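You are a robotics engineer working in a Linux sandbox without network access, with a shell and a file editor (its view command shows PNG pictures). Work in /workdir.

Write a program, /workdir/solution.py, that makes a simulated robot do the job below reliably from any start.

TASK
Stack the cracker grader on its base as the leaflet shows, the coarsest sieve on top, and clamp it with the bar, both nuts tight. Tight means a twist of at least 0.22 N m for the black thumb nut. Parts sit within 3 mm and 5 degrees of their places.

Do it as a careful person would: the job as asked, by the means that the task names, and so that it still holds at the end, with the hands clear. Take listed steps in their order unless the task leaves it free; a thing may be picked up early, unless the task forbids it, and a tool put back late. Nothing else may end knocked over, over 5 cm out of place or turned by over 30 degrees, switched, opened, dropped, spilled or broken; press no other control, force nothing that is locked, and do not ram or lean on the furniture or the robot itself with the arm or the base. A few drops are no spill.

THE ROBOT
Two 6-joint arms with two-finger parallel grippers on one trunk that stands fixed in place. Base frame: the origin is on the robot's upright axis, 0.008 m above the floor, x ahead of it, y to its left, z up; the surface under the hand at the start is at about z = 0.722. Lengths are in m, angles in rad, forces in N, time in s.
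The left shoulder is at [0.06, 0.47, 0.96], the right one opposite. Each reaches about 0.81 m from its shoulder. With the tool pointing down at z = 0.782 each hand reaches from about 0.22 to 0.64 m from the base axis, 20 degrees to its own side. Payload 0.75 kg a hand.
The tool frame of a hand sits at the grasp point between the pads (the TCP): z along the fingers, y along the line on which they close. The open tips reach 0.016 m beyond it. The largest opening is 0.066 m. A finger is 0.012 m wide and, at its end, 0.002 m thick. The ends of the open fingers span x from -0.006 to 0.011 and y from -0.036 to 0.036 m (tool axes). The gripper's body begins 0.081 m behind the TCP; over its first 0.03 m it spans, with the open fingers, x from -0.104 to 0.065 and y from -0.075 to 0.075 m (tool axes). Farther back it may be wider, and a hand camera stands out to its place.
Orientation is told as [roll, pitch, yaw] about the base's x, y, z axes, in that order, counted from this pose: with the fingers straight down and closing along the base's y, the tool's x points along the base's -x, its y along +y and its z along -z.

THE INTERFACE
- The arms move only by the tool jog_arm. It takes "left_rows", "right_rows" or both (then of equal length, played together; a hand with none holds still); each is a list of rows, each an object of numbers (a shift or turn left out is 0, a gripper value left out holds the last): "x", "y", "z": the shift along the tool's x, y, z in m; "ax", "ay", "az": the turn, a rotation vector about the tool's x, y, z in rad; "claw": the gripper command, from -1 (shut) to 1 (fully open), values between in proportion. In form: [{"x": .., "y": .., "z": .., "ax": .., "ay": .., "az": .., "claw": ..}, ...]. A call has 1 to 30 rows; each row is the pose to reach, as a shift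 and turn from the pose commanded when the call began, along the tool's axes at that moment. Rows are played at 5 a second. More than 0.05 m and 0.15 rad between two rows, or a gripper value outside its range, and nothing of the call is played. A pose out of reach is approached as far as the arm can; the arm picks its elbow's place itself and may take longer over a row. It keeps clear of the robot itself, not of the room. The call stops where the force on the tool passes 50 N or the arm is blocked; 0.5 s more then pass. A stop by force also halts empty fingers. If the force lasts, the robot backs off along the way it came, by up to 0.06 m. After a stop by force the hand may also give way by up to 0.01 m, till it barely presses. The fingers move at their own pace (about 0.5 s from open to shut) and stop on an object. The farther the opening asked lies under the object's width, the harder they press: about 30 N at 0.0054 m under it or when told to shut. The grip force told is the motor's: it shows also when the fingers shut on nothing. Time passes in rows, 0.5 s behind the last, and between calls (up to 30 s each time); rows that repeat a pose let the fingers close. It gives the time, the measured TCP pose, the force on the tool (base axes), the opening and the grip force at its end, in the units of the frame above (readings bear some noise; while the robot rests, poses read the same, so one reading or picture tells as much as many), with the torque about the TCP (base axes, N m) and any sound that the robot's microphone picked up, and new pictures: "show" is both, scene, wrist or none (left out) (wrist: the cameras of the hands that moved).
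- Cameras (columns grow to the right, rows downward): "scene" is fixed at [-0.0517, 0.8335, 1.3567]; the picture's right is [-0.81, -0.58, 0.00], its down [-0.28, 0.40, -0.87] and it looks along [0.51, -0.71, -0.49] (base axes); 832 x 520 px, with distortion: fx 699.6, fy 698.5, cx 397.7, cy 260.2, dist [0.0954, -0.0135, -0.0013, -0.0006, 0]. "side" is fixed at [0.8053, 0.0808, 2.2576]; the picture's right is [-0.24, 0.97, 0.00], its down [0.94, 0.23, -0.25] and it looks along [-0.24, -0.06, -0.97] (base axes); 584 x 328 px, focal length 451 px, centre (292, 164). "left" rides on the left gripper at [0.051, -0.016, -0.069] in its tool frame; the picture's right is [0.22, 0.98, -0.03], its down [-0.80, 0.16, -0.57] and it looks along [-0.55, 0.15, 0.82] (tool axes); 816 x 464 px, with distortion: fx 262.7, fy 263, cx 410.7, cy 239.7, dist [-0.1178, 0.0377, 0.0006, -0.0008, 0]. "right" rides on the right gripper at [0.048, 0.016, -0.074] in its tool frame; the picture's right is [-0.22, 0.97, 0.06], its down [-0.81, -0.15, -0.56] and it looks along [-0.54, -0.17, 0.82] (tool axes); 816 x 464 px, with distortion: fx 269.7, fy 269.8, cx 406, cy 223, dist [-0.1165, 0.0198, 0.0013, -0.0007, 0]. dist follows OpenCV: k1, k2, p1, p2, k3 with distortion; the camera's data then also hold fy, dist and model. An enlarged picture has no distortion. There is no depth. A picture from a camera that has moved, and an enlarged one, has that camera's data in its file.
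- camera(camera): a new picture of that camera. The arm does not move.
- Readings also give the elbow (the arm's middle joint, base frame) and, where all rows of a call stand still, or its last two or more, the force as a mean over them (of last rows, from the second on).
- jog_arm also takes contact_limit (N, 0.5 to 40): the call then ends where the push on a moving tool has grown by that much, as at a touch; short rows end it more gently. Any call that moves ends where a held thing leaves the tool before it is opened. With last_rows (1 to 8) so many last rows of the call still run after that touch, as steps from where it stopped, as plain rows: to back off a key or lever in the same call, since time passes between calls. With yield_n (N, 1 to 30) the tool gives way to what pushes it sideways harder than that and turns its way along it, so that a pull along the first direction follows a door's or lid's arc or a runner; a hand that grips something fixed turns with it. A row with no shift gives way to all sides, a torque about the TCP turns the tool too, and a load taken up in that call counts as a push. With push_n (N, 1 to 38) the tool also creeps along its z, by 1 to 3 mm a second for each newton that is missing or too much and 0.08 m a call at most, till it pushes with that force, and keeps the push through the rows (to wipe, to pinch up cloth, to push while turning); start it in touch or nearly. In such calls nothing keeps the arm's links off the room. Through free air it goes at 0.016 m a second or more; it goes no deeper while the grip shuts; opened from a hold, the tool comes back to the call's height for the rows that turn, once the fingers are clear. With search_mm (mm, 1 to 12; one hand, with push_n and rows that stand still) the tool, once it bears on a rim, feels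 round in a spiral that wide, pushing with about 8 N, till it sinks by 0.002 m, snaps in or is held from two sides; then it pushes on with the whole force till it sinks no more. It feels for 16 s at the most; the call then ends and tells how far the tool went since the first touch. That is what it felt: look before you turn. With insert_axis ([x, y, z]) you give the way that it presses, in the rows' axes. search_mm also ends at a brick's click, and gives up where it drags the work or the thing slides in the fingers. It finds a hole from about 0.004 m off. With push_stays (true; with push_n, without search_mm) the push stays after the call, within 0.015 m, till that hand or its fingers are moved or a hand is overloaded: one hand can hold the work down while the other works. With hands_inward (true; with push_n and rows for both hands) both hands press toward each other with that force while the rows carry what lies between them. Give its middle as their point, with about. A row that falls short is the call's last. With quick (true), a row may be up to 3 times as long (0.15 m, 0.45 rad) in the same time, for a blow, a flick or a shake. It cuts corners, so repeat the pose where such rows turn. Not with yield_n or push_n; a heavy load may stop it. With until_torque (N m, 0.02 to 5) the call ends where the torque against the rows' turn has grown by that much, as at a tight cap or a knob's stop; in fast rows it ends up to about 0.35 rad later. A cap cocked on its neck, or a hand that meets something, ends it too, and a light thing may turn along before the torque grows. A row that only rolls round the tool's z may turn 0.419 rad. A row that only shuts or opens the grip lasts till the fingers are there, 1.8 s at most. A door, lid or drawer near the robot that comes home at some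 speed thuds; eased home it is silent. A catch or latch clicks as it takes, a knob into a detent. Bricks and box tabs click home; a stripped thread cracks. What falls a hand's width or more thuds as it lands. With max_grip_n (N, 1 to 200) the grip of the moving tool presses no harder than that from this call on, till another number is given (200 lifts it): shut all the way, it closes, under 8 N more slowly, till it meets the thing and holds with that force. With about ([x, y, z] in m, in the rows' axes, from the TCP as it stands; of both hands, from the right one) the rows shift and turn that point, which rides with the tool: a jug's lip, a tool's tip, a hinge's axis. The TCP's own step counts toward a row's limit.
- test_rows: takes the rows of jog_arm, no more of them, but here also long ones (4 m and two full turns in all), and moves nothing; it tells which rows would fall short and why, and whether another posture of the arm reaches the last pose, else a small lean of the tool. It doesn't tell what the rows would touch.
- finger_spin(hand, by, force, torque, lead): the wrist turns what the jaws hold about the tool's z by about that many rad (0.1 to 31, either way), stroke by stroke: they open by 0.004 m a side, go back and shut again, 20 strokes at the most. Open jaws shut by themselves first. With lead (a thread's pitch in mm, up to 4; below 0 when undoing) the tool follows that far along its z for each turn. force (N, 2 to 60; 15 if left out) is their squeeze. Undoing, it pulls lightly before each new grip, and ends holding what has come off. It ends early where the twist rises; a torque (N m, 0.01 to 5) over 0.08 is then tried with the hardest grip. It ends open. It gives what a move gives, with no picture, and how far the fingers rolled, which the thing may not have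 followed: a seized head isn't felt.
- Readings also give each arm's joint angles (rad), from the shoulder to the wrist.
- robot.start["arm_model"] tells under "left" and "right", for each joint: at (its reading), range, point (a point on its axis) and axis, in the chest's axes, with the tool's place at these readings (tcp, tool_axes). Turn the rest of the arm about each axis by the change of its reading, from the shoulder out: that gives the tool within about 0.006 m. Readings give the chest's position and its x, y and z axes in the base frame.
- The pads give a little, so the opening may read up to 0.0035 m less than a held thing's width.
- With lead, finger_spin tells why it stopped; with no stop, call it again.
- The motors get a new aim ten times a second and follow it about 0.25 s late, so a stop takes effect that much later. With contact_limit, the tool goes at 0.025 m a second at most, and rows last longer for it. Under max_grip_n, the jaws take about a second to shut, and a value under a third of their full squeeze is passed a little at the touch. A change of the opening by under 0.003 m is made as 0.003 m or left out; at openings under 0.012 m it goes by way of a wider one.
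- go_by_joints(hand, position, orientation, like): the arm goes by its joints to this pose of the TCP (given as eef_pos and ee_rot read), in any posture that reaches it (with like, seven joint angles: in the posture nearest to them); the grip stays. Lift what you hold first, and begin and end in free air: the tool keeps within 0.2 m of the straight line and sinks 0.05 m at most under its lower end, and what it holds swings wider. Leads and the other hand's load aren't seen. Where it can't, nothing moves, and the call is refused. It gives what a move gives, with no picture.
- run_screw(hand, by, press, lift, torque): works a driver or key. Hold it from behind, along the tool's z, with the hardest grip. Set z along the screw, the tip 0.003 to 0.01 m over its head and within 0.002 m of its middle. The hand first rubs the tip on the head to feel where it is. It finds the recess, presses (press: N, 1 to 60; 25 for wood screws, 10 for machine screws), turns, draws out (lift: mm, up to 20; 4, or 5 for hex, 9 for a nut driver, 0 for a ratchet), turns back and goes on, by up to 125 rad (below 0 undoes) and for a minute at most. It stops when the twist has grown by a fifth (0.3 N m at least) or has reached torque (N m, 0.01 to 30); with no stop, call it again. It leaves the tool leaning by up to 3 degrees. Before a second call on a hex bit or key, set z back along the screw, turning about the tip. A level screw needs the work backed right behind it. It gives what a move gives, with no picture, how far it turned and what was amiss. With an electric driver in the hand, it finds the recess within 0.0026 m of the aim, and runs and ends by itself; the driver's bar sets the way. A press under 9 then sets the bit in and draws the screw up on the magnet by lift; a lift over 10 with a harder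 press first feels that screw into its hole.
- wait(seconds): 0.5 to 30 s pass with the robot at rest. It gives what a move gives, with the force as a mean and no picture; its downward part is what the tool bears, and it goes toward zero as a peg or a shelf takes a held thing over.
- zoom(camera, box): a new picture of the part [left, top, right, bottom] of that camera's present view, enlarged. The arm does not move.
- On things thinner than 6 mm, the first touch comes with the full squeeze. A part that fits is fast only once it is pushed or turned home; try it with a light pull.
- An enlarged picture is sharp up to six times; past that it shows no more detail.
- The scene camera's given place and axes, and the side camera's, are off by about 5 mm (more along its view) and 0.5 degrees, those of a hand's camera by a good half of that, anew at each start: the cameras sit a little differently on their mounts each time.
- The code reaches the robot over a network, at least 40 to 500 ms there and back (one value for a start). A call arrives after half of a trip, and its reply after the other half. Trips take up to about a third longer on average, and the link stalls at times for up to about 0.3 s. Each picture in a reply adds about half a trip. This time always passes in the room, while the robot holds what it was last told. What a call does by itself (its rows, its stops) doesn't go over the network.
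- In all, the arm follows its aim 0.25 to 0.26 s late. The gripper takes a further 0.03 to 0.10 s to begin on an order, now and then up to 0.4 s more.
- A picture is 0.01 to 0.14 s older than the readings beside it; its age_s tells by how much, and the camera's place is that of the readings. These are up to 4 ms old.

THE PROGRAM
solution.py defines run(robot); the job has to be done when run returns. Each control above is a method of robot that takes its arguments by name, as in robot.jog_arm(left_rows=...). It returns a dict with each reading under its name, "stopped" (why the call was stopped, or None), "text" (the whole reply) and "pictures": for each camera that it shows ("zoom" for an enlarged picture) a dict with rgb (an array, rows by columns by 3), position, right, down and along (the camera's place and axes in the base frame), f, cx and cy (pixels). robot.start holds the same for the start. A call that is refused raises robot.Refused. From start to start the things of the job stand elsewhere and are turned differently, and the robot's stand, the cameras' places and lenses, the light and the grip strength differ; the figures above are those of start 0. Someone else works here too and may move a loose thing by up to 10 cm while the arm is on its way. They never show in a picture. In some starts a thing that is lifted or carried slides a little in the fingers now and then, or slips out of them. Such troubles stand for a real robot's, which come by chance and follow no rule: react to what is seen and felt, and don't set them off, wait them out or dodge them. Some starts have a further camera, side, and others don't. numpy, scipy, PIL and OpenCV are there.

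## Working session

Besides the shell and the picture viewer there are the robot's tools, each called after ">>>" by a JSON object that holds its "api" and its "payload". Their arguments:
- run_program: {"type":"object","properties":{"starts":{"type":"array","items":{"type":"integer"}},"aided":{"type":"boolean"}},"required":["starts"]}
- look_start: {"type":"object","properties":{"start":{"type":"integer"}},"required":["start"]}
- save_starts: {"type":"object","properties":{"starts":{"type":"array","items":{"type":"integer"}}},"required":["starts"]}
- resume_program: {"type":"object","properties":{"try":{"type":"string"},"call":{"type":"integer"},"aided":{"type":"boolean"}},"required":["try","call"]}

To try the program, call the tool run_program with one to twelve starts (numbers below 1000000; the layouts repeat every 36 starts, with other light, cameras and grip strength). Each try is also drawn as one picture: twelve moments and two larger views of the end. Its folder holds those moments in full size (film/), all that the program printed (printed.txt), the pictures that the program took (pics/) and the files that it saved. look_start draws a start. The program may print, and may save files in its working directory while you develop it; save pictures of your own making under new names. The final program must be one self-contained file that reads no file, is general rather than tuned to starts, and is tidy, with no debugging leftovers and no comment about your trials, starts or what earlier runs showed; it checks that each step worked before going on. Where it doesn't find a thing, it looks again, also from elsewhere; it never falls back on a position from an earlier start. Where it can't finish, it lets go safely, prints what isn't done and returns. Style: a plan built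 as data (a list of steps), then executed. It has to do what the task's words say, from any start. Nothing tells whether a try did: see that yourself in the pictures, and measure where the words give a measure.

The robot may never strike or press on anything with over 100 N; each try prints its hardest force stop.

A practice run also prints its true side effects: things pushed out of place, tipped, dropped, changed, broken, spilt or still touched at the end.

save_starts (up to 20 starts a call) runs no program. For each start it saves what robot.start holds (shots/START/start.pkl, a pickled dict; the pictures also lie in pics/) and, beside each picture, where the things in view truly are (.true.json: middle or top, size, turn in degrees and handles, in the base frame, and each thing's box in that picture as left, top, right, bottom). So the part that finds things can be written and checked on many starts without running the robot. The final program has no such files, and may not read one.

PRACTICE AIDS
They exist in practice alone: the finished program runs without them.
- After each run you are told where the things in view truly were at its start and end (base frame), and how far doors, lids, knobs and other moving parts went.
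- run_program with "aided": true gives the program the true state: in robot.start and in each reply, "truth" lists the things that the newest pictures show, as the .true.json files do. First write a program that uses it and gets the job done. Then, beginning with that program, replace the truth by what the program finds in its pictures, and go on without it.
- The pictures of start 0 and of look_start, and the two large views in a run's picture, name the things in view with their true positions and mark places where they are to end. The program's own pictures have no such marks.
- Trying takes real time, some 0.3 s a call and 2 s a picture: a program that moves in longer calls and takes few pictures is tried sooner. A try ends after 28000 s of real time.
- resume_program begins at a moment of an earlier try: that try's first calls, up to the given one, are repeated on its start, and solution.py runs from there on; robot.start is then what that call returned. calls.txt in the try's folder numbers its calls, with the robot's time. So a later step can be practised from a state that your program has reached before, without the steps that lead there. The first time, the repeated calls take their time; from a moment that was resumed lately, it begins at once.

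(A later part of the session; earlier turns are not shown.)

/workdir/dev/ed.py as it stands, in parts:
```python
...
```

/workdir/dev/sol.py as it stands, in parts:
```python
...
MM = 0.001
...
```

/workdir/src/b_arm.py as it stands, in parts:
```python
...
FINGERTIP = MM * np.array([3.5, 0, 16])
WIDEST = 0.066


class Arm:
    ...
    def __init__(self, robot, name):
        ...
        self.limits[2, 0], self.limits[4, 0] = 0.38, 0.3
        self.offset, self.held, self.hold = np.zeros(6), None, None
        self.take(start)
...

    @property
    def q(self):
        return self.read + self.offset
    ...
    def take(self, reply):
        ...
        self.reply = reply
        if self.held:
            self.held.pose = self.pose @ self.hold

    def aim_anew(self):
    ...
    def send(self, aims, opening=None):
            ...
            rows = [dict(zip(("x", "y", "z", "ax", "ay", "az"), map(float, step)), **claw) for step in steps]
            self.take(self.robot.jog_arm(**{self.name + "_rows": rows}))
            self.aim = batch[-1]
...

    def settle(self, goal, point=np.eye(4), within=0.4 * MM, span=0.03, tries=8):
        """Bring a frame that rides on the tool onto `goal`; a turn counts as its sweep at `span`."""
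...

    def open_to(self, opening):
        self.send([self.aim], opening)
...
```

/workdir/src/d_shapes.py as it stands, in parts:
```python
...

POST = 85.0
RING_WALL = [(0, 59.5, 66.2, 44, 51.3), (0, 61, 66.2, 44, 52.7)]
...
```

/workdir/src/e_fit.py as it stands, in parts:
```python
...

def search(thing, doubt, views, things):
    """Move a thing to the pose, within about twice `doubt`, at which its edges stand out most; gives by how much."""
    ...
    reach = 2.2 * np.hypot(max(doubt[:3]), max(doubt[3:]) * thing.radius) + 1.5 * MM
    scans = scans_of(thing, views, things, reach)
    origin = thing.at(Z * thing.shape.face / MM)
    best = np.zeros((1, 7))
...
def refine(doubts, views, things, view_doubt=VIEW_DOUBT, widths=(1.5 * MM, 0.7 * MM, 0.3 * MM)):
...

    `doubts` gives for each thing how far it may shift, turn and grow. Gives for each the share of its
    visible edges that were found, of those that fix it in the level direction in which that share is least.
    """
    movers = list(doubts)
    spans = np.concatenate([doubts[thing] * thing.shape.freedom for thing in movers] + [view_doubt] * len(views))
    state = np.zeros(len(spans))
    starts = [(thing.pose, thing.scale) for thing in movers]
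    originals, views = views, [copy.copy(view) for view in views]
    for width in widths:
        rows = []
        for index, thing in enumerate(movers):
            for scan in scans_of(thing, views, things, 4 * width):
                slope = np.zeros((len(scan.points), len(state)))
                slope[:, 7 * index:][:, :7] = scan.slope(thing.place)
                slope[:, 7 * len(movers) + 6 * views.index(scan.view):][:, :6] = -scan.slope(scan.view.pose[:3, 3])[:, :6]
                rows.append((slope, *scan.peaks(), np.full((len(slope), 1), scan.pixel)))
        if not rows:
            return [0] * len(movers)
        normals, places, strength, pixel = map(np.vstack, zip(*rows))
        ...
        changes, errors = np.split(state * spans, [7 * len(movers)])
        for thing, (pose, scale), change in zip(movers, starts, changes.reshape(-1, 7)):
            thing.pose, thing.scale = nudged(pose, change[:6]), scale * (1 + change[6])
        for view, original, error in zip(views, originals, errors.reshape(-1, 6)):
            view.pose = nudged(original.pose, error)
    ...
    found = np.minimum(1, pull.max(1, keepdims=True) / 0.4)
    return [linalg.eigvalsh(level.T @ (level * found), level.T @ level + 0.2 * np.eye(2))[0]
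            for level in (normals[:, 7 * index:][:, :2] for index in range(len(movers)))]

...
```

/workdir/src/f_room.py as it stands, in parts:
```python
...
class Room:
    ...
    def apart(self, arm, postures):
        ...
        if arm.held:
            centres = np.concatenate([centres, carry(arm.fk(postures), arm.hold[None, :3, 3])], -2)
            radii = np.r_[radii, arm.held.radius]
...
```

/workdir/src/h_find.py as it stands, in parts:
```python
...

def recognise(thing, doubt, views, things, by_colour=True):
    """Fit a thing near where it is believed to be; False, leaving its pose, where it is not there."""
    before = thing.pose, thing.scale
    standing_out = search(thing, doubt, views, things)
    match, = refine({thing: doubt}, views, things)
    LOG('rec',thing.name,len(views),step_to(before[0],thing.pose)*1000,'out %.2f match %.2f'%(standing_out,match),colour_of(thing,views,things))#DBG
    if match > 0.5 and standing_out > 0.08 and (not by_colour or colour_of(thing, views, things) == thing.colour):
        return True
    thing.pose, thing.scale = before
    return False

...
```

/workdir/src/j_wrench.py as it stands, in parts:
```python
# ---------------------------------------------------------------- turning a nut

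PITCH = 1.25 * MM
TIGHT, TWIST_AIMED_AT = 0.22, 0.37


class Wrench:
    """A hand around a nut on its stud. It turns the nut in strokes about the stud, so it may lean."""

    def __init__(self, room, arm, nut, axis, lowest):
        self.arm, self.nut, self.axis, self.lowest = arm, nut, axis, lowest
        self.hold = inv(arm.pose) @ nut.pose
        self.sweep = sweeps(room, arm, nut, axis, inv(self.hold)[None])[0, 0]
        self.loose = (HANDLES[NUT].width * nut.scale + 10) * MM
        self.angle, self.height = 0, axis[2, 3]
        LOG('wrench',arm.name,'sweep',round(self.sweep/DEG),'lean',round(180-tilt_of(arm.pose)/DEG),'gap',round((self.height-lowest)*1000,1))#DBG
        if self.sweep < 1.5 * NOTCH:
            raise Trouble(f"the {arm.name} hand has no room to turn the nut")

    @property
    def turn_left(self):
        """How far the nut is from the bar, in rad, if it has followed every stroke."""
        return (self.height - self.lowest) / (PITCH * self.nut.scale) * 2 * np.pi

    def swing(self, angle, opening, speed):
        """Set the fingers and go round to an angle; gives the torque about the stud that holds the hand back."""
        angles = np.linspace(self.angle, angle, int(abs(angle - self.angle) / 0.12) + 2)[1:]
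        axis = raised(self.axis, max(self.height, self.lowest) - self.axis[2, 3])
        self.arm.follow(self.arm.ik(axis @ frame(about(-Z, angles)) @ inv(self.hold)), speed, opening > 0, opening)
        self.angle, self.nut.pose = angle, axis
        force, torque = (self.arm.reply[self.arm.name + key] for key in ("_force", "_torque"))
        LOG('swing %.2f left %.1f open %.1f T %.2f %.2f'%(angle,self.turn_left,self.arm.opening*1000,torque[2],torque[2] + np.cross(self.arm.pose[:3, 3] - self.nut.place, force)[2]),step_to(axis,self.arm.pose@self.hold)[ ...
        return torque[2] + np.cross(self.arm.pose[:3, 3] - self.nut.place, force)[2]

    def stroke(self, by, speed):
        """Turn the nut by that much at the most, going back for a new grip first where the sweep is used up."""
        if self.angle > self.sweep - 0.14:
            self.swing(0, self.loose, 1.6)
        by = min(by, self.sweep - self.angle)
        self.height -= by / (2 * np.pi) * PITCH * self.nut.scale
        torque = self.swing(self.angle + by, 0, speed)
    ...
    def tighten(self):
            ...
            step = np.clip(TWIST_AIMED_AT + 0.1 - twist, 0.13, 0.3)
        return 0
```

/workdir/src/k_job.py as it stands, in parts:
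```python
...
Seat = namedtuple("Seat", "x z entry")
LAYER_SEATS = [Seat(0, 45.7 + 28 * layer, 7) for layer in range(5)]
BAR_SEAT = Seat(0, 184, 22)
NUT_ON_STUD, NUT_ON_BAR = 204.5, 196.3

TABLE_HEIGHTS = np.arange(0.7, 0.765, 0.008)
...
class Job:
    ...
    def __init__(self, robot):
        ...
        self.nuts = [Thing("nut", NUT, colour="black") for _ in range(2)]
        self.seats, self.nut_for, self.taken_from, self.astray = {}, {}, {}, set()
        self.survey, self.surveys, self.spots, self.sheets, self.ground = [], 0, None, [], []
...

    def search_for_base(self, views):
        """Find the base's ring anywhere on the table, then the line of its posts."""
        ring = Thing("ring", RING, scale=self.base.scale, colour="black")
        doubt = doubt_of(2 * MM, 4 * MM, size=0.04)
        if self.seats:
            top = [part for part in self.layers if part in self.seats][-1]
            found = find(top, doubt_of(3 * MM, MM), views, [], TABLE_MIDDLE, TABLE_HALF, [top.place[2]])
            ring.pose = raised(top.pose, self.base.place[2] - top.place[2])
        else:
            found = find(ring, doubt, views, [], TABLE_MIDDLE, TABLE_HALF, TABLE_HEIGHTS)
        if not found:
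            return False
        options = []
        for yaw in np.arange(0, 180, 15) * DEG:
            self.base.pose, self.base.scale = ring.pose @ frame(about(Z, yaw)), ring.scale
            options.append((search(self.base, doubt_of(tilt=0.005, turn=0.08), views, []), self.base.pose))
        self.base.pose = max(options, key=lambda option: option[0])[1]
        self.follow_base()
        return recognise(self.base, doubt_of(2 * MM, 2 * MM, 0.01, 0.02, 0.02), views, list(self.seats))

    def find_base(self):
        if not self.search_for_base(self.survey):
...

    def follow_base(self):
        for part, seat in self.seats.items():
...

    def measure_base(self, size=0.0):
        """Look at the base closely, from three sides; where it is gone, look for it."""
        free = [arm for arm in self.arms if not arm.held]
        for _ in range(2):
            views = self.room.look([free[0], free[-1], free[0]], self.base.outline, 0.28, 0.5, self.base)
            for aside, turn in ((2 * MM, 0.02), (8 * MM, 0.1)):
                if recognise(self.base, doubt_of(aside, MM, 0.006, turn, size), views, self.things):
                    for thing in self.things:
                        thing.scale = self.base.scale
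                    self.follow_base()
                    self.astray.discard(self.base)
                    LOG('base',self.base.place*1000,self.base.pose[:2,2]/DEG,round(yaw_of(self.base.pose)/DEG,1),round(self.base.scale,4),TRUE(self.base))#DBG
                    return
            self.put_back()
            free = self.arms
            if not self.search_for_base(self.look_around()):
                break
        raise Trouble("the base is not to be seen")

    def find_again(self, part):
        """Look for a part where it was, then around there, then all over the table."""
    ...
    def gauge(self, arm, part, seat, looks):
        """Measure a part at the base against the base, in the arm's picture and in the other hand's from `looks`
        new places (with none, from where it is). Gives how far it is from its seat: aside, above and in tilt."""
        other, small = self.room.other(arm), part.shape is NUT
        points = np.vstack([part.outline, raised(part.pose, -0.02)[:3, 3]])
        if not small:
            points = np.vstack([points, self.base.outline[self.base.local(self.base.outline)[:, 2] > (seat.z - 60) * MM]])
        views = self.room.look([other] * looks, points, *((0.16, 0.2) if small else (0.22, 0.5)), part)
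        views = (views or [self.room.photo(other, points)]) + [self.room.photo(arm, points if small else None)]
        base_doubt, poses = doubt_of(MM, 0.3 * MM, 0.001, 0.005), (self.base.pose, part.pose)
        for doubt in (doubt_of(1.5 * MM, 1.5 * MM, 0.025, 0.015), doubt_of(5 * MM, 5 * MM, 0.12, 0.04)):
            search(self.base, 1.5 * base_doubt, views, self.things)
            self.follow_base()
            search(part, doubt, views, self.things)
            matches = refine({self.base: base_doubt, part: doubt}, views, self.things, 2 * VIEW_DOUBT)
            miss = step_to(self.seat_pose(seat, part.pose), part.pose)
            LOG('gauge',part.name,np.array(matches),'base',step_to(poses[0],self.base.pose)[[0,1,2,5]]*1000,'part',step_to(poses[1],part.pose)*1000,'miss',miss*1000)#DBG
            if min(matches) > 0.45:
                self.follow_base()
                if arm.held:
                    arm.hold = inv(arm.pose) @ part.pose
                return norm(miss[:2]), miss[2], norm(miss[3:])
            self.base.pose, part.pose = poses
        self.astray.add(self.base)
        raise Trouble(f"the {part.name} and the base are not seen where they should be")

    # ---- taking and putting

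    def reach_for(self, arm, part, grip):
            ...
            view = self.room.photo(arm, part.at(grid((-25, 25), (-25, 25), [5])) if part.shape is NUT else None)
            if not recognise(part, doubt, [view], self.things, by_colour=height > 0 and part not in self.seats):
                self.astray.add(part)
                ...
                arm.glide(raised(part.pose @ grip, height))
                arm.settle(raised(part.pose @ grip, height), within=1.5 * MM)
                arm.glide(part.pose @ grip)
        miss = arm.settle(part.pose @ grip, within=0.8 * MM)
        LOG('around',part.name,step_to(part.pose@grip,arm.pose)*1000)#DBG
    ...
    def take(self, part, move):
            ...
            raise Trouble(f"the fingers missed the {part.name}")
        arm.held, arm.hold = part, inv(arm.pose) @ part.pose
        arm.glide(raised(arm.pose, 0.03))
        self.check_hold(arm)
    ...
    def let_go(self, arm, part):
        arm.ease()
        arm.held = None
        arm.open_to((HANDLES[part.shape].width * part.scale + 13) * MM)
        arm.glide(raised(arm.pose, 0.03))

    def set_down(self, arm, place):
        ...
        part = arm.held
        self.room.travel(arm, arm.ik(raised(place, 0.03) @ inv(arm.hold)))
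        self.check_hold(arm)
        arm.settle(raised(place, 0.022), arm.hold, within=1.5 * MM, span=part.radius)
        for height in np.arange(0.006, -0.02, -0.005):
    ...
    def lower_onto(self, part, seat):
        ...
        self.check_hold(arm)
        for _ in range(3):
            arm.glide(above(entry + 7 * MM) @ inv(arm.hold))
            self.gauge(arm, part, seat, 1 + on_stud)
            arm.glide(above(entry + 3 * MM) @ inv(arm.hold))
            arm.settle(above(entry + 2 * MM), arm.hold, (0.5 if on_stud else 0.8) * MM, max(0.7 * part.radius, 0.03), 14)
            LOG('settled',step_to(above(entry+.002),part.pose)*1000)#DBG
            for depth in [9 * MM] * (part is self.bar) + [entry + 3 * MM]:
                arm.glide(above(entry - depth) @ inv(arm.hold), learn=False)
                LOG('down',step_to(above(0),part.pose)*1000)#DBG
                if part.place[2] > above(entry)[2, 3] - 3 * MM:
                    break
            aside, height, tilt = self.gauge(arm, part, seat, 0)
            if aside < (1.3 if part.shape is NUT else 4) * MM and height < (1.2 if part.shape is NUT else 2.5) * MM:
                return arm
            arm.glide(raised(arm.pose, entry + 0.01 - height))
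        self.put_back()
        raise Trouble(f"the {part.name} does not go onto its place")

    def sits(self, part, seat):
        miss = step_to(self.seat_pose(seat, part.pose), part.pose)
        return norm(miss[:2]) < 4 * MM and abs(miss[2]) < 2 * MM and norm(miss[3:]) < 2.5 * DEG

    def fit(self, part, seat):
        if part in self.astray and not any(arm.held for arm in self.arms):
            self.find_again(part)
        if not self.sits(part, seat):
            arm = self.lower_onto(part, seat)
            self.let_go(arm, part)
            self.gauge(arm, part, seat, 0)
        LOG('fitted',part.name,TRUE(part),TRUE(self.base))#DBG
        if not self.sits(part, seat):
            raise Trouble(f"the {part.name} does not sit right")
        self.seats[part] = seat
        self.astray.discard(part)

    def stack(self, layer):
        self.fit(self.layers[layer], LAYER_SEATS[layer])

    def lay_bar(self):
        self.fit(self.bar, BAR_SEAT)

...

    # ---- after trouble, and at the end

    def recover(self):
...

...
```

```bash
cd /workdir && cp -r src /tmp/src_v1 && python3 - <<'E'
import sys; sys.path.insert(0,'dev')
from ed import *
cut('d_shapes.py','POST = 85.0','    @property\n    def place','''POST = 84.15
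RING_WALL = [(0, 59.5, 65.9, 44, 50.2), (0, 61, 65.9, 44, 51.6)]
RING_EDGES = [(0, 59.5, 44.6), (0, 59.6, 50.2), (0, 65.9, 44.3), (0, 65.9, 51.6)]
RING = Shape(tubes=RING_WALL, circles=RING_EDGES, face=50, swatches=[(63, 51.6), (42, 44.3)])
BASE = Shape(tubes=RING_WALL + on_posts((0, 6.5, 44, 183.7), (0, 3.7, 183, 205.8)), boxes=[(100, 75, 0, 44.3)],
             circles=RING_EDGES + on_posts((6.5, 183.7), (2.9, 205.8)), sides=on_posts((6.5, 46, 183), (3.75, 184, 205)),
             face=50)
WALL = [(0, 59.6, 62.5, 7, 34), (0, 61, 62.5, 7, 35)]
RIM = dict(circles=[(0, 62.55, 35), (0, 59.65, 34), (0, 62.65, 7)], sides=[(0, 62.5, 7, 35)], face=35,
           swatches=[(59.6, 25)])
SIEVE = Shape(tubes=WALL + [(0, 55, 58.6, 0, 7)], **RIM)
PAN = Shape(tubes=WALL + [(0, 0, 58.6, 0, 7)], **RIM)
LID = Shape(tubes=[(0, 0, 58.6, 0, 7), (0, 0, 62.5, 7, 9), (0, 0, 15, 9, 24.9)],
            circles=[(0, 62.65, 7), (0, 62.35, 8.8), (0, 14.9, 9.7), (0, 14.9, 24.8)], sides=[(0, 14.9, 10, 25)], face=9,
            swatches=[(7, 25), (50, 9.5)])
BAR = Shape(boxes=[(99.8, 12.9, 0, 12)], circles=on_posts((4.8, 12)), rectangles=[(99.8, 12.8, 12), (99.8, 12.9, 0.1)],
            face=12)
NUT = Shape(tubes=[(0, 4.3, 14.7, 3, 13), (0, 4.3, 9, 0, 3)], sides=[(0, 14.8, 3, 13)],
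            circles=[(0, 9.1, 0), (0, 14.7, 3), (0, 14.7, 13), (0, 4.3, 13)], face=12, swatches=[(9, 13), (30, 0)])


class Thing:
    """A part of the grader and where it is believed to be. It may ride on a carrier, a hand or the base;
    `own` is its pose in the carrier's frame."""

    def __init__(self, name, shape, pose=None, scale=1.0, colour="pale"):
        self.name, self.shape, self.own, self.scale, self.colour, self.carrier = name, shape, pose, scale, colour, None

    @property
    def pose(self):
        return self.own if self.carrier is None else self.carrier.pose @ self.own

    @pose.setter
    def pose(self, pose):
        self.own = pose if self.carrier is None else inv(self.carrier.pose) @ pose

    def ride_on(self, carrier):
        self.carrier, self.pose = carrier, self.pose

''')
sub('b_arm.py',"self.offset, self.held, self.hold = np.zeros(6), None, None","self.offset, self.held, self.squeeze = np.zeros(6), None, FULL_SQUEEZE",
"WIDEST = 0.066","WIDEST = 0.066\nFULL_SQUEEZE = 200",
'''        if self.held:
            self.held.pose = self.pose @ self.hold
''','''
    def hold(self, thing):
        """Note that the fingers hold this thing now, or nothing."""
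        (thing or self.held).ride_on(thing and self)
        self.held = thing
''',
'self.robot.jog_arm(**{self.name + "_rows": rows})','self.robot.jog_arm(max_grip_n=self.squeeze, **{self.name + "_rows": rows})')
cut('b_arm.py','    def settle(','    def open_to','''    def settle(self, goal, within, tries):
        """Bring the tool, or the thing that it holds, onto `goal` by small corrections; gives how far off it stays."""
        point, span = (self.held.own, max(0.7 * self.held.radius, 0.03)) if self.held else (np.eye(4), 0.03)
        weight = np.array([1, 1, 0.6, span, span, 0.01 if self.held and self.held.shape.round else span])
        for _ in range(tries):
            miss = step_to(self.pose @ point, goal) * weight
            if norm(miss) < within:
                break
            jacobian = self.jacobian(self.q, point) * weight[:, None]
            options = []
            for used in grid(*[(0, 1)] * 6)[1:]:
                change = np.linalg.lstsq(jacobian * used, miss, rcond=None)[0] * used
                reverses = (change * self.way < 0) @ np.array([0.3, 1.5, 0.6, 0.3, 0.4, 0.1])
                options.append((norm(miss - jacobian @ change) + (0.03 * used.sum() + 0.3 * reverses) * within, change))
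            change = min(options, key=lambda option: option[0])[1]
            way = np.where(change != 0, np.sign(change), self.way)
            across = np.maximum(way * (self.read + self.lag(self.read, way) - self.aim), 0) * way * (change != 0)
            before, self.way = self.read, way
            a0=self.aim#DBG
            self.send([self.aim + 0.85 * change + 0.7 * across])
            NOTE(self.name,before,a0,self.aim,self.read,change,self.lag(before,way),step_to(goal,self.pose@point))#DBG
            self.learn((self.read - before) * way > 0.0025)
        return norm(step_to(self.pose @ point, goal) * weight)

''')
sub('f_room.py',"arm.hold[None, :3, 3]","arm.held.own[None, :3, 3]")
sub('e_fit.py','''def search(thing, doubt''','''def riders_on(carrier, things):
    return [thing for thing in things if thing.carrier is carrier]


def search(thing, doubt''',
"scans = scans_of(thing, views, things, reach)\n","scans = [scan for part in [thing] + riders_on(thing, things) for scan in scans_of(part, views, things, reach)]\n",
'''    `doubts` gives for each thing how far it may shift, turn and grow. Gives for each the share of its
    visible edges that were found, of those that fix it in the level direction in which that share is least.
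    """
    movers = list(doubts)
''','''    `doubts` gives for each thing how far it may shift, turn and grow; what rides on it goes along, with some play.
    Gives the share of a thing's visible edges that were found, for the thing and the level direction in which it is least.
    """
    count = len(doubts)
    doubts = doubts | {rider: doubt_of(up=MM) if rider.shape is NUT else doubt_of(0.6 * MM, turn=0.005)
                       for thing in doubts for rider in riders_on(thing, things)}
    movers = list(doubts)
''',
'''        for index, thing in enumerate(movers):
            for scan in scans_of(thing, views, things, 4 * width):
                slope = np.zeros((len(scan.points), len(state)))
                slope[:, 7 * index:][:, :7] = scan.slope(thing.place)
''','''        for thing in movers:
            for scan in scans_of(thing, views, things, 4 * width):
                slope = np.zeros((len(scan.points), len(state)))
                for mover in doubts.keys() & {thing, thing.carrier}:
                    slope[:, 7 * movers.index(mover):][:, :7] = scan.slope(mover.place)
''',"return [0] * len(movers)","return 0",
'''        for thing, (pose, scale), change in zip(movers, starts, changes.reshape(-1, 7)):
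            thing.pose, thing.scale = nudged(pose, change[:6]), scale * (1 + change[6])
''','''        for thing, start in zip(movers, starts):
            thing.pose, thing.scale = start
        for thing, change in zip(movers[::-1], changes.reshape(-1, 7)[::-1]):
            thing.pose, thing.scale = nudged(thing.pose, change[:6]), thing.scale * (1 + change[6])
''',
'''    return [linalg.eigvalsh(level.T @ (level * found), level.T @ level + 0.2 * np.eye(2))[0]
            for level in (normals[:, 7 * index:][:, :2] for index in range(len(movers)))]''',
'''    return min(linalg.eigvalsh(level.T @ (level * found), level.T @ level + 0.2 * np.eye(2))[0]
               for level in (normals[:, 7 * index:][:, :2] for index in range(count)))''')
sub('h_find.py',"match, = refine","match = refine")
open('src/j_wrench.py','w').write('''# ---------------------------------------------------------------- turning a nut

NUT_ON_STUD, NUT_ON_BAR, PITCH = 204.3, 196.0, 1.25
TIGHT, TWIST_AIMED_AT = 0.22, 0.38
LIGHT_SQUEEZE = 12


class Wrench:
    """A hand around a nut that rides on the base. It turns the nut in strokes about the stud, so it may lean.

    `turn_left` is how far the nut has still to turn to reach the bar, if it has followed every stroke.
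    """

    def __init__(self, room, arm, nut, grip):
        self.room, self.arm, self.nut, self.grip = room, arm, nut, grip
        self.turn_left = (nut.own[2, 3] / nut.scale / MM - NUT_ON_BAR) / PITCH * 2 * np.pi
        self.sweep = sweeps(room, arm, nut, nut.pose, grip[None])[0, 0]
        self.loose = (HANDLES[NUT].width * nut.scale + 10) * MM
        self.angle, self.strokes = 0, 0
        LOG('wrench',arm.name,'sweep',round(self.sweep/DEG),'lean',round(180-tilt_of(arm.pose)/DEG),'left %.1f'%self.turn_left)#DBG
        if self.sweep < 1.5 * NOTCH:
            raise Trouble(f"the {arm.name} hand has no room to turn the nut")

    def swing(self, angle, opening, speed):
        """Set the fingers and go round to an angle; gives the torque about the stud that holds the hand back."""
        arm, nut = self.arm, self.nut
        nut.own[2, 3] = (NUT_ON_BAR + max(self.turn_left, 0) / (2 * np.pi) * PITCH) * nut.scale * MM
        angles = np.linspace(self.angle, angle, int(abs(angle - self.angle) / 0.12) + 2)[1:]
        arm.follow(arm.ik(nut.pose @ frame(about(-Z, angles)) @ self.grip), speed, opening > 0, opening)
        self.angle = angle
        force, torque = (arm.reply[arm.name + key] for key in ("_force", "_torque"))
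        LOG('swing %.2f left %.1f open %.1f T %.2f'%(angle,self.turn_left,arm.opening*1000,torque[2] + np.cross(arm.pose[:3, 3] - nut.place, force)[2]),step_to(nut.pose,arm.pose@inv(self.grip))[:3]*1000,TRUE(nut))#DBG
        return torque[2] + np.cross(arm.pose[:3, 3] - nut.place, force)[2]

    def go_back(self):
        """Go back for a new grip, and see now and then whether the base has crept."""
        self.swing(0, self.loose, 1.6)
        self.strokes += 1
        if self.strokes % 6 == 0:
            view = self.room.photo(self.arm, self.nut.at(grid((-25, 25), (-25, 25), [5])))
            if not recognise(self.nut.carrier, doubt_of(2 * MM, turn=0.01), [view], self.room.things):
                raise Trouble("the nut is not where it was")

    def stroke(self, by, speed, squeeze=FULL_SQUEEZE):
        """Turn the nut by that much at the most; gives the torque at the end."""
        if self.angle > self.sweep - 0.12:
            self.go_back()
        by = min(by, self.sweep - self.angle)
        self.turn_left -= by
        self.arm.squeeze = squeeze
        try:
            torque = self.swing(self.angle + by, 0, speed)
        finally:
            self.arm.squeeze = FULL_SQUEEZE
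        if not has_in_fingers(self.arm, self.nut):
            raise Trouble("the fingers have lost the nut")
        return torque

    def run_down(self, until_left):
        """Turn in long strokes, so lightly that the fingers would slip before the base follows, while the nut runs freely."""
        torques = []
        while self.turn_left > until_left + 0.1:
            torques.append(self.stroke(self.turn_left - until_left, 1.3, LIGHT_SQUEEZE))
            if torques[-1] > np.median(torques) + 0.15 and torques[-1] > self.idle_torque() + 0.2:
                break

    def idle_torque(self):
        """What the end of the last stroke takes with open fingers."""
        angle = self.angle
        self.swing(max(angle - 0.25, 0), self.loose, 1)
        return self.swing(angle, self.loose, 1)

    def tighten(self):
        """Turn on in short strokes until the nut is tight, but no more, as the base would follow; gives the twist."""
        torques, twists = [], []
        while self.turn_left > -12 and len(twists) < 4 and max(twists, default=0) < TWIST_AIMED_AT:
            torques.append(self.stroke(0.12 + 0.3 * (TWIST_AIMED_AT - max(twists, default=0)), 1))
            if twists or len(torques) < 2 or torques[-1] > np.median(torques) + 0.13:
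                twist = torques[-1] - self.idle_torque()
                LOG('twist %.2f'%twist)#DBG
                twists = twists + [twist] if twist > 0.18 else []
        return max(twists, default=0)
''')
sub('k_job.py','''LAYER_SEATS = [Seat(0, 45.7 + 28 * layer, 7) for layer in range(5)]
BAR_SEAT = Seat(0, 184, 22)
NUT_ON_STUD, NUT_ON_BAR = 204.5, 196.3
''','''LAYER_SEATS = [Seat(0, 45.6 + 28.05 * layer, 7) for layer in range(5)]
BAR_SEAT = Seat(0, 184, 22)
''',"self.seats, self.nut_for, self.taken_from, self.astray = {}, {}, {}, set()","self.nut_for, self.taken_from, self.astray, self.tried = {}, {}, set(), set()")
cut('k_job.py','    def search_for_base','    def find_base','''    def search_for_base(self, views):
        """Find the base's ring, or the topmost part on it, anywhere on the table; then the line of its posts."""
        stacked = [part for part in [*self.layers, self.bar] if part.carrier is self.base]
        if stacked:
            top, above = copy.copy(stacked[-1]), stacked[-1].own
            top.ride_on(None)
            found = find(top, doubt_of(3 * MM, MM, turn=0.03), views, [], TABLE_MIDDLE, TABLE_HALF, [top.place[2]])
        else:
            top, above = Thing("ring", RING, scale=self.base.scale, colour="black"), np.eye(4)
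            found = find(top, doubt_of(2 * MM, 4 * MM, size=0.04), views, [], TABLE_MIDDLE, TABLE_HALF, TABLE_HEIGHTS)
        if not found:
            return False
        options = []
        for yaw in np.arange(0, 180, 15) * DEG if top.shape.round else (0, np.pi):
            self.base.pose, self.base.scale = top.pose @ frame(about(Z, yaw)) @ inv(above), top.scale
            options.append((search(self.base, doubt_of(tilt=0.005, turn=0.08), views, self.things), self.base.pose))
        self.base.pose = max(options, key=lambda option: option[0])[1]
        return recognise(self.base, doubt_of(2 * MM, 2 * MM, 0.01, 0.02, 0 if stacked else 0.02), views, self.things)

''')
cut('k_job.py','    def follow_base','    def find_again','''    def measure_base(self, size=0.0):
        """Look at the base closely, from three sides, and give the pictures; where it is gone, look for it."""
        for _ in range(2):
            free = [arm for arm in self.arms if not arm.held]
            views = self.room.look([free[0], free[-1], free[0]], self.base.outline, 0.28, 0.5, self.base)
            for aside, turn in ((2 * MM, 0.02), (8 * MM, 0.1)):
                if recognise(self.base, doubt_of(aside, MM, 0.006, turn, size), views, self.things, least=0.65):
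                    for thing in self.things:
                        thing.scale = self.base.scale
                    self.astray.discard(self.base)
                    LOG('base',self.base.place*1000,self.base.pose[:2,2]/DEG,round(yaw_of(self.base.pose)/DEG,1),round(self.base.scale,4),TRUE(self.base),STACK(self))#DBG
                    return views
            self.put_back()
            if not self.search_for_base(self.look_around()):
                break
        raise Trouble("the base is not to be seen")

''')
sub('h_find.py',"by_colour=True):","by_colour=True, least=0.5):","if match > 0.5 and","if match > least and")
cut('k_job.py',"        other, small = self.room.other(arm)","    # ---- taking",'''        other, small = self.room.other(arm), part.shape is NUT
        points = np.vstack([part.outline, raised(part.pose, -0.04)[:3, 3]])
        if not small:
            points = np.vstack([points, self.base.outline[self.base.local(self.base.outline)[:, 2] > (seat.z - 60) * MM]])
        views = self.room.look([other] * looks, points, *((0.16, 0.2) if small else (0.22, 0.5)), part)
        views = (views or [self.room.photo(other, points)]) + [self.room.photo(arm, points if small else None)]
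        base_doubt, before = doubt_of(MM, 0.4 * MM, 0.001, 0.005), [thing.own for thing in self.things]
        for doubt in (doubt_of(1.5 * MM, 1.5 * MM, 0.025, 0.015), doubt_of(5 * MM, 5 * MM, 0.12, 0.04)):
            search(self.base, 1.5 * base_doubt, views, self.things)
            search(part, doubt, views, self.things)
            match = refine({self.base: base_doubt, part: doubt}, views, self.things, 2 * VIEW_DOUBT)
            miss = step_to(self.seat_pose(seat, part.pose), part.pose)
            LOG('gauge',part.name,'%.2f'%match,'base',step_to(before[0],self.base.pose)[[0,1,2,5]]*1000,'miss',miss[:5+(not part.shape.round)]*1000,MISS(part,self.base,seat))#DBG
            if match > 0.5:
                return norm(miss[:2]), miss[2], norm(miss[3:])
            for thing, own in zip(self.things, before):
                thing.own = own
        self.astray.add(self.base)
        raise Trouble(f"the {part.name} and the base are not seen where they should be")

''')
sub('k_job.py',"and part not in self.seats)","and not part.carrier)","miss = arm.settle(part.pose @ grip, within=0.8 * MM)","miss = arm.settle(part.pose @ grip, MM, 6)",
"arm.settle(raised(part.pose @ grip, height), within=1.5 * MM)","arm.settle(raised(part.pose @ grip, height), 2 * MM, 4)",
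"        arm.held, arm.hold = part, inv(arm.pose) @ part.pose\n","        arm.hold(part)\n",
"                arm.hold = inv(arm.pose) @ part.pose\n","",
'''        arm.ease()
        arm.held = None
''','''        arm.ease()
        if arm.held:
            arm.hold(None)
''',"arm.settle(raised(place, 0.022), arm.hold, within=1.5 * MM, span=part.radius)","arm.settle(raised(place, 0.022), 2 * MM, 4)",
"inv(arm.hold)","inv(part.own)")
cut('k_job.py',"        for _ in range(3):\n            arm.glide(above","    # ---- after trouble",'''        for _ in range(3):
            arm.glide(above(entry + 9 * MM) @ inv(part.own))
            self.gauge(arm, part, seat, 1 + on_stud)
            below = [layer for layer in self.layers if layer.carrier is self.base and not on_stud]
            off_centre = (below[-1].place - self.base.at(Z * (seat.z - 28))) * [0.6, 0.6, 0] if below else np.zeros(3)
            feel_down(arm, frame(shift=off_centre) @ above(0), entry)
            aside, height, tilt = self.gauge(arm, part, seat, 0)
            if aside < (1.3 if part.shape is NUT else 4) * MM and height < (1 if part.shape is NUT else 3) * MM:
                if not on_stud:
                    arm.settle(above(0.5 * MM), 0.9 * MM, 4)
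                return arm
            arm.glide(raised(arm.pose, entry + 0.013 - height))
        self.put_back()
        raise Trouble(f"the {part.name} does not go onto its place")

    def sits(self, part, seat):
        """Whether a part lies on its seat; a little more leeway is given once it has been set right."""
        miss = step_to(self.seat_pose(seat, part.pose), part.pose)
        return norm(miss[:2]) < (2.8 if part in self.tried else 2) * MM and abs(miss[2]) < 2 * MM and norm(miss[3:]) < 2.5 * DEG

    def fit(self, part, seat):
        if part in self.astray and not part.carrier:
            self.find_again(part)
        if part.carrier or not self.sits(part, seat):
            again = norm(part.place - self.seat_pose(seat)[:3, 3]) < 5 * MM
            arm = self.lower_onto(part, seat)
            self.let_go(arm, part)
            self.gauge(arm, part, seat, 0)
            self.astray.discard(part)
            if again:
                self.tried.add(part)
        if not self.sits(part, seat):
            raise Trouble(f"the {part.name} does not sit right")
        part.ride_on(self.base)
        part.own = frame(about(Z, yaw_of(part.own)), [*part.own[:2, 3], seat.z * part.scale * MM])
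        LOG('fitted',part.name,TRUE(self.base),STACK(self))#DBG

    def stack(self, layer):
        self.fit(self.layers[layer], LAYER_SEATS[layer])

    def lay_bar(self):
        self.fit(self.bar, BAR_SEAT)

    def put_on_stud(self, nut, x):
        """Note that a nut is on the stud at x, as high as it was seen."""
        nut.ride_on(self.base)
        nut.own = frame(about(Z, yaw_of(nut.own)), [x * nut.scale * MM, 0, nut.own[2, 3]])

    def start_nut(self, x):
        """Set a nut on the stud at x and give it half a turn."""
        seat = Seat(x, NUT_ON_STUD, 1.7)
        spare = [nut for nut in self.nuts if nut.carrier is not self.base]
        nut = self.nut_for.setdefault(x, min(spare, key=lambda nut: norm(nut.place - self.seat_pose(seat)[:3, 3])))
        if nut in self.astray and not nut.carrier:
            self.find_again(nut)
        if nut.carrier or norm((nut.place - self.seat_pose(seat)[:3, 3]) * [1, 1, 0.3]) > 3 * MM:
            arm = self.lower_onto(nut, seat)
            grip = inv(nut.own)
            arm.hold(None)
            self.put_on_stud(nut, x)
            try:
                wrench = Wrench(self.room, arm, nut, raised(grip, -MM))
                wrench.run_down(wrench.turn_left - np.pi)
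            finally:
                nut.ride_on(None)
            self.let_go(arm, nut)
            aside, height, tilt = self.gauge(arm, nut, seat, 0)
            if aside > 2 * MM or tilt > 8 * DEG:
                raise Trouble("the nut has not taken the thread")
        self.put_on_stud(nut, x)
        self.astray.discard(nut)

    def nut_gap(self, nut):
        """Look at the base, and see how far a nut is above the bar."""
        views = self.measure_base()
        if not any(recognise(nut, doubt_of(up=up), views, self.things, by_colour=False) for up in (MM, 4 * MM)):
            nut.ride_on(None)
            self.astray.add(nut)
            raise Trouble("the nut is not on its stud")
        return nut.own[2, 3] - NUT_ON_BAR * nut.scale * MM

    def tighten_nut(self, x):
        nut = self.nut_for[x]
        if nut.carrier is not self.base:
            self.start_nut(x)
        if self.base in self.astray:
            self.nut_gap(nut)
        moves = []
        for arm in self.arms:
            take = efforts(self.room, arm, nut, nut.pose) + 3 / (sweeps(self.room, arm, nut, nut.pose, grips_on(nut)) + 0.01)
            moves.append(best_move(arm, nut, nut.pose, take, nut.pose, np.zeros_like(take)))
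        _, arm, grip, nut.pose, _ = min(moves, key=effort_of)
        self.room.rest(self.room.other(arm))
        self.astray.add(self.base)
        self.reach_for(arm, nut, grip)
        wrench = Wrench(self.room, arm, nut, grip)
        wrench.run_down(4)
        twist = wrench.tighten()
        self.let_go(arm, nut)
        gap = self.nut_gap(nut)
        LOG('tightened %.2f gap %.2f left %.1f'%(twist,gap*1000,wrench.turn_left),TRUE(nut),TRUE(self.base))#DBG
        if twist < TIGHT + 0.06 or gap > 1.2 * MM:
            raise Trouble("the nut is not tight on the bar")

''')
sub('k_job.py','''                arm.held.pose = frame(shift=[*arm.held.place[:2], self.room.table])
                arm.held = None''','''                arm.held.pose = frame(shift=[*arm.held.place[:2], self.room.table])
                arm.hold(None)''',
"if not recognise(part, doubt, [view], self.things, by_colour=height > 0 and not part.carrier):\n                self.astray.add(part)",
"if not recognise(part.carrier or part, doubt, [view], self.things, by_colour=height > 0):\n                self.astray.add(part.carrier or part)",
'''def effort_of(move):''','''def feel_down(arm, seat, entry):
    """Lower the held part onto a seat in short steps, each of which also corrects its aim, as far as it goes."""
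    part = arm.held
    for height, tries in ((7, 2), (5, 2), (3.5, 3), (2, 5)):
        arm.settle(raised(seat, entry + height * MM), 0.8 * MM, tries)
        LOG('near',height,step_to(raised(seat,entry),part.pose)[:3]*1000)#DBG
    for depth in (0, 2, 4.5, 8, 13, 19, 24):
        height = max(entry - depth * MM, -MM)
        arm.settle(raised(seat, height), 0.8 * MM, 1)
        LOG('down',depth,step_to(raised(seat,entry),part.pose)[:3]*1000)#DBG
        if height < 0 or part.place[2] > seat[2, 3] + height + 3.5 * MM:
            break


def effort_of(move):''')
E
cat >> dev/dbg.py <<'E'
def NOTE(*a):
    with open('notes.pkl','ab') as f: _pk.dump((_R[0].n,)+a,f)
def _true(t):
    r=_R[0]; key={'base':'grader base'}.get(t.name,t.name); c=[x for x in r.truth or [] if key in x['name'] and 'yaw' in x and 'mailer' not in x['name']]
    return min(c,key=lambda x:norm(np.array(x['centre'])-t.place)) if c else None
def MISS(part,base,seat):
    p,b=_true(part),_true(base)
    if not(p and b): return ''
    s=sum(b['size'])/.556; h=heading(np.array(b['yaw']*DEG)); h=h*np.sign(h@base.pose[:3,0])
    return 'TM(%.0f %.0f %.1f t%d)'%(*((np.array(p['centre'])-b['centre'])*1000-h*seat.x*s-Z*(seat.z+part.shape.height*500-103)*s),p['tilt'])
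def STACK(job):
    b=_true(job.base); o=''
    for t in job.layers+[job.bar]:
        if t.carrier is job.base:
            p=_true(t); o+=' %s(%.1f %.1f'%(t.name[0],*(job.base.pose[:2,:2]@t.own[:2,3]*1000))+('|%.0f %.0f)'%tuple((np.array(p['centre'])-b['centre'])[:2]*1000) if p and b else ')')
    return o
E
cat >> dev/off.py <<'E'
def NOTE(*a): pass
def MISS(*a): return ''
STACK=MISS
E
grep -n "arm.hold\b\|seats\|follow_base" src/*.py; dev/mk
```

```text
src/k_job.py:221:        arm.hold(part)
src/k_job.py:238:            arm.hold(None)
src/k_job.py:415:            arm.hold(None)
src/k_job.py:469:                arm.hold(None)
```

```bash
cd /workdir && python3 - <<'E'
import sys; sys.path.insert(0,'dev')
from ed import *
sub('e_fit.py','''{rider: doubt_of(up=MM) if rider.shape is NUT else doubt_of(0.6 * MM, turn=0.005)
''','''{rider: doubt_of(0.6 * MM, turn=0.005) * (rider.shape is not NUT)
''','''def search(thing, doubt''','''def remember(things):
    """Gives a function that puts the things back where they are now believed to be."""
    states = [(thing.own, thing.scale) for thing in things]

    def undo():
        for thing, state in zip(things, states):
            thing.own, thing.scale = state
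    return undo


def search(thing, doubt''',"    starts = [(thing.pose, thing.scale) for thing in movers]\n","    undo = remember(movers)\n",
'''        for thing, start in zip(movers, starts):
            thing.pose, thing.scale = start
''','''        undo()
''')
sub('h_find.py',"    before = thing.pose, thing.scale\n","    undo = remember([thing, *things])\n    before=[thing.pose]#DBG\n","    thing.pose, thing.scale = before\n","    undo()\n")
cut('k_job.py','        views = (views or [self.room.photo(other, points)])','        for doubt in (doubt_of(1.5 * MM, 1.5','''        views = (views or [self.room.photo(other, points)]) + [self.room.photo(arm, points if small else None)]
        return self.compare(part, seat, views)

    def compare(self, part, seat, views):
        """Fit a part and the base to the same pictures; gives how far the part is from its seat: aside, above and in tilt."""
        base_doubt, undo = doubt_of(MM, 0.4 * MM, 0.001, 0.005), remember(self.things)
        before=[self.base.pose]#DBG
''')
sub('k_job.py','''            for thing, own in zip(self.things, before):
                thing.own = own
''','''            undo()
''','''        """Measure a part at the base against the base, in the arm's picture and in the other hand's from `looks`
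        new places (with none, from where it is). Gives how far it is from its seat: aside, above and in tilt."""''','''        """Compare a part with its seat in the arm's picture, and in the other hand's from `looks` new places
        (with none, from where it is)."""''')
cut('k_job.py','    def nut_gap','    def tighten_nut','''    def nut_gap(self, x):
        """Look at the base, and see how far the nut at x is above the bar."""
        nut, views = self.nut_for[x], self.measure_base()
        nut.ride_on(None)
        self.astray.add(nut)
        aside, gap, _ = self.compare(nut, Seat(x, NUT_ON_BAR, 0), views)
        if aside > 2 * MM:
            raise Trouble("the nut is not on its stud")
        self.put_on_stud(nut, x)
        self.astray.discard(nut)
        return gap

''')
sub('k_job.py',"self.nut_gap(nut)","self.nut_gap(x)")
cut('k_job.py','    for depth in (0, 2, 4.5','def effort_of','''    for height in [entry - depth * MM for depth in (0, 2, 4.5, 8, 13, 18) if depth * MM < entry] + [-MM, -1.5 * MM]:
        arm.settle(raised(seat, height), 0.8 * MM, 1)
        LOG('down %.1f'%(height*1000),step_to(seat,part.pose)[:3]*1000)#DBG
        if not 0.3 * MM < part.place[2] - seat[2, 3] < height + 3.5 * MM:
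            break


''')
E
dev/mk
cat > dev/sm <<'E'
#!/bin/bash
# sm NNN : summary of a batch
for d in /workdir/runs/$1_*; do echo "== $(basename $d) $(tail -1 $d/calls.txt | cut -d' ' -f1-3) $(grep 'real time' $d/log.txt | cut -d. -f1)"; grep -E "^Trouble|Error|GAVE|tightened|\[call|relay\?|wrench" $d/log.txt | sed -E 's/ +/ /g; s/\[ /[/g' | cut -c1-${2:-170} | head -${3:-14}; grep " base \[" $d/log.txt | grep -v gauge| tail -1 | sed -E 's/.*T\(/  end T(/'; done
E
chmod +x dev/sm
```

```text
(no output)
```

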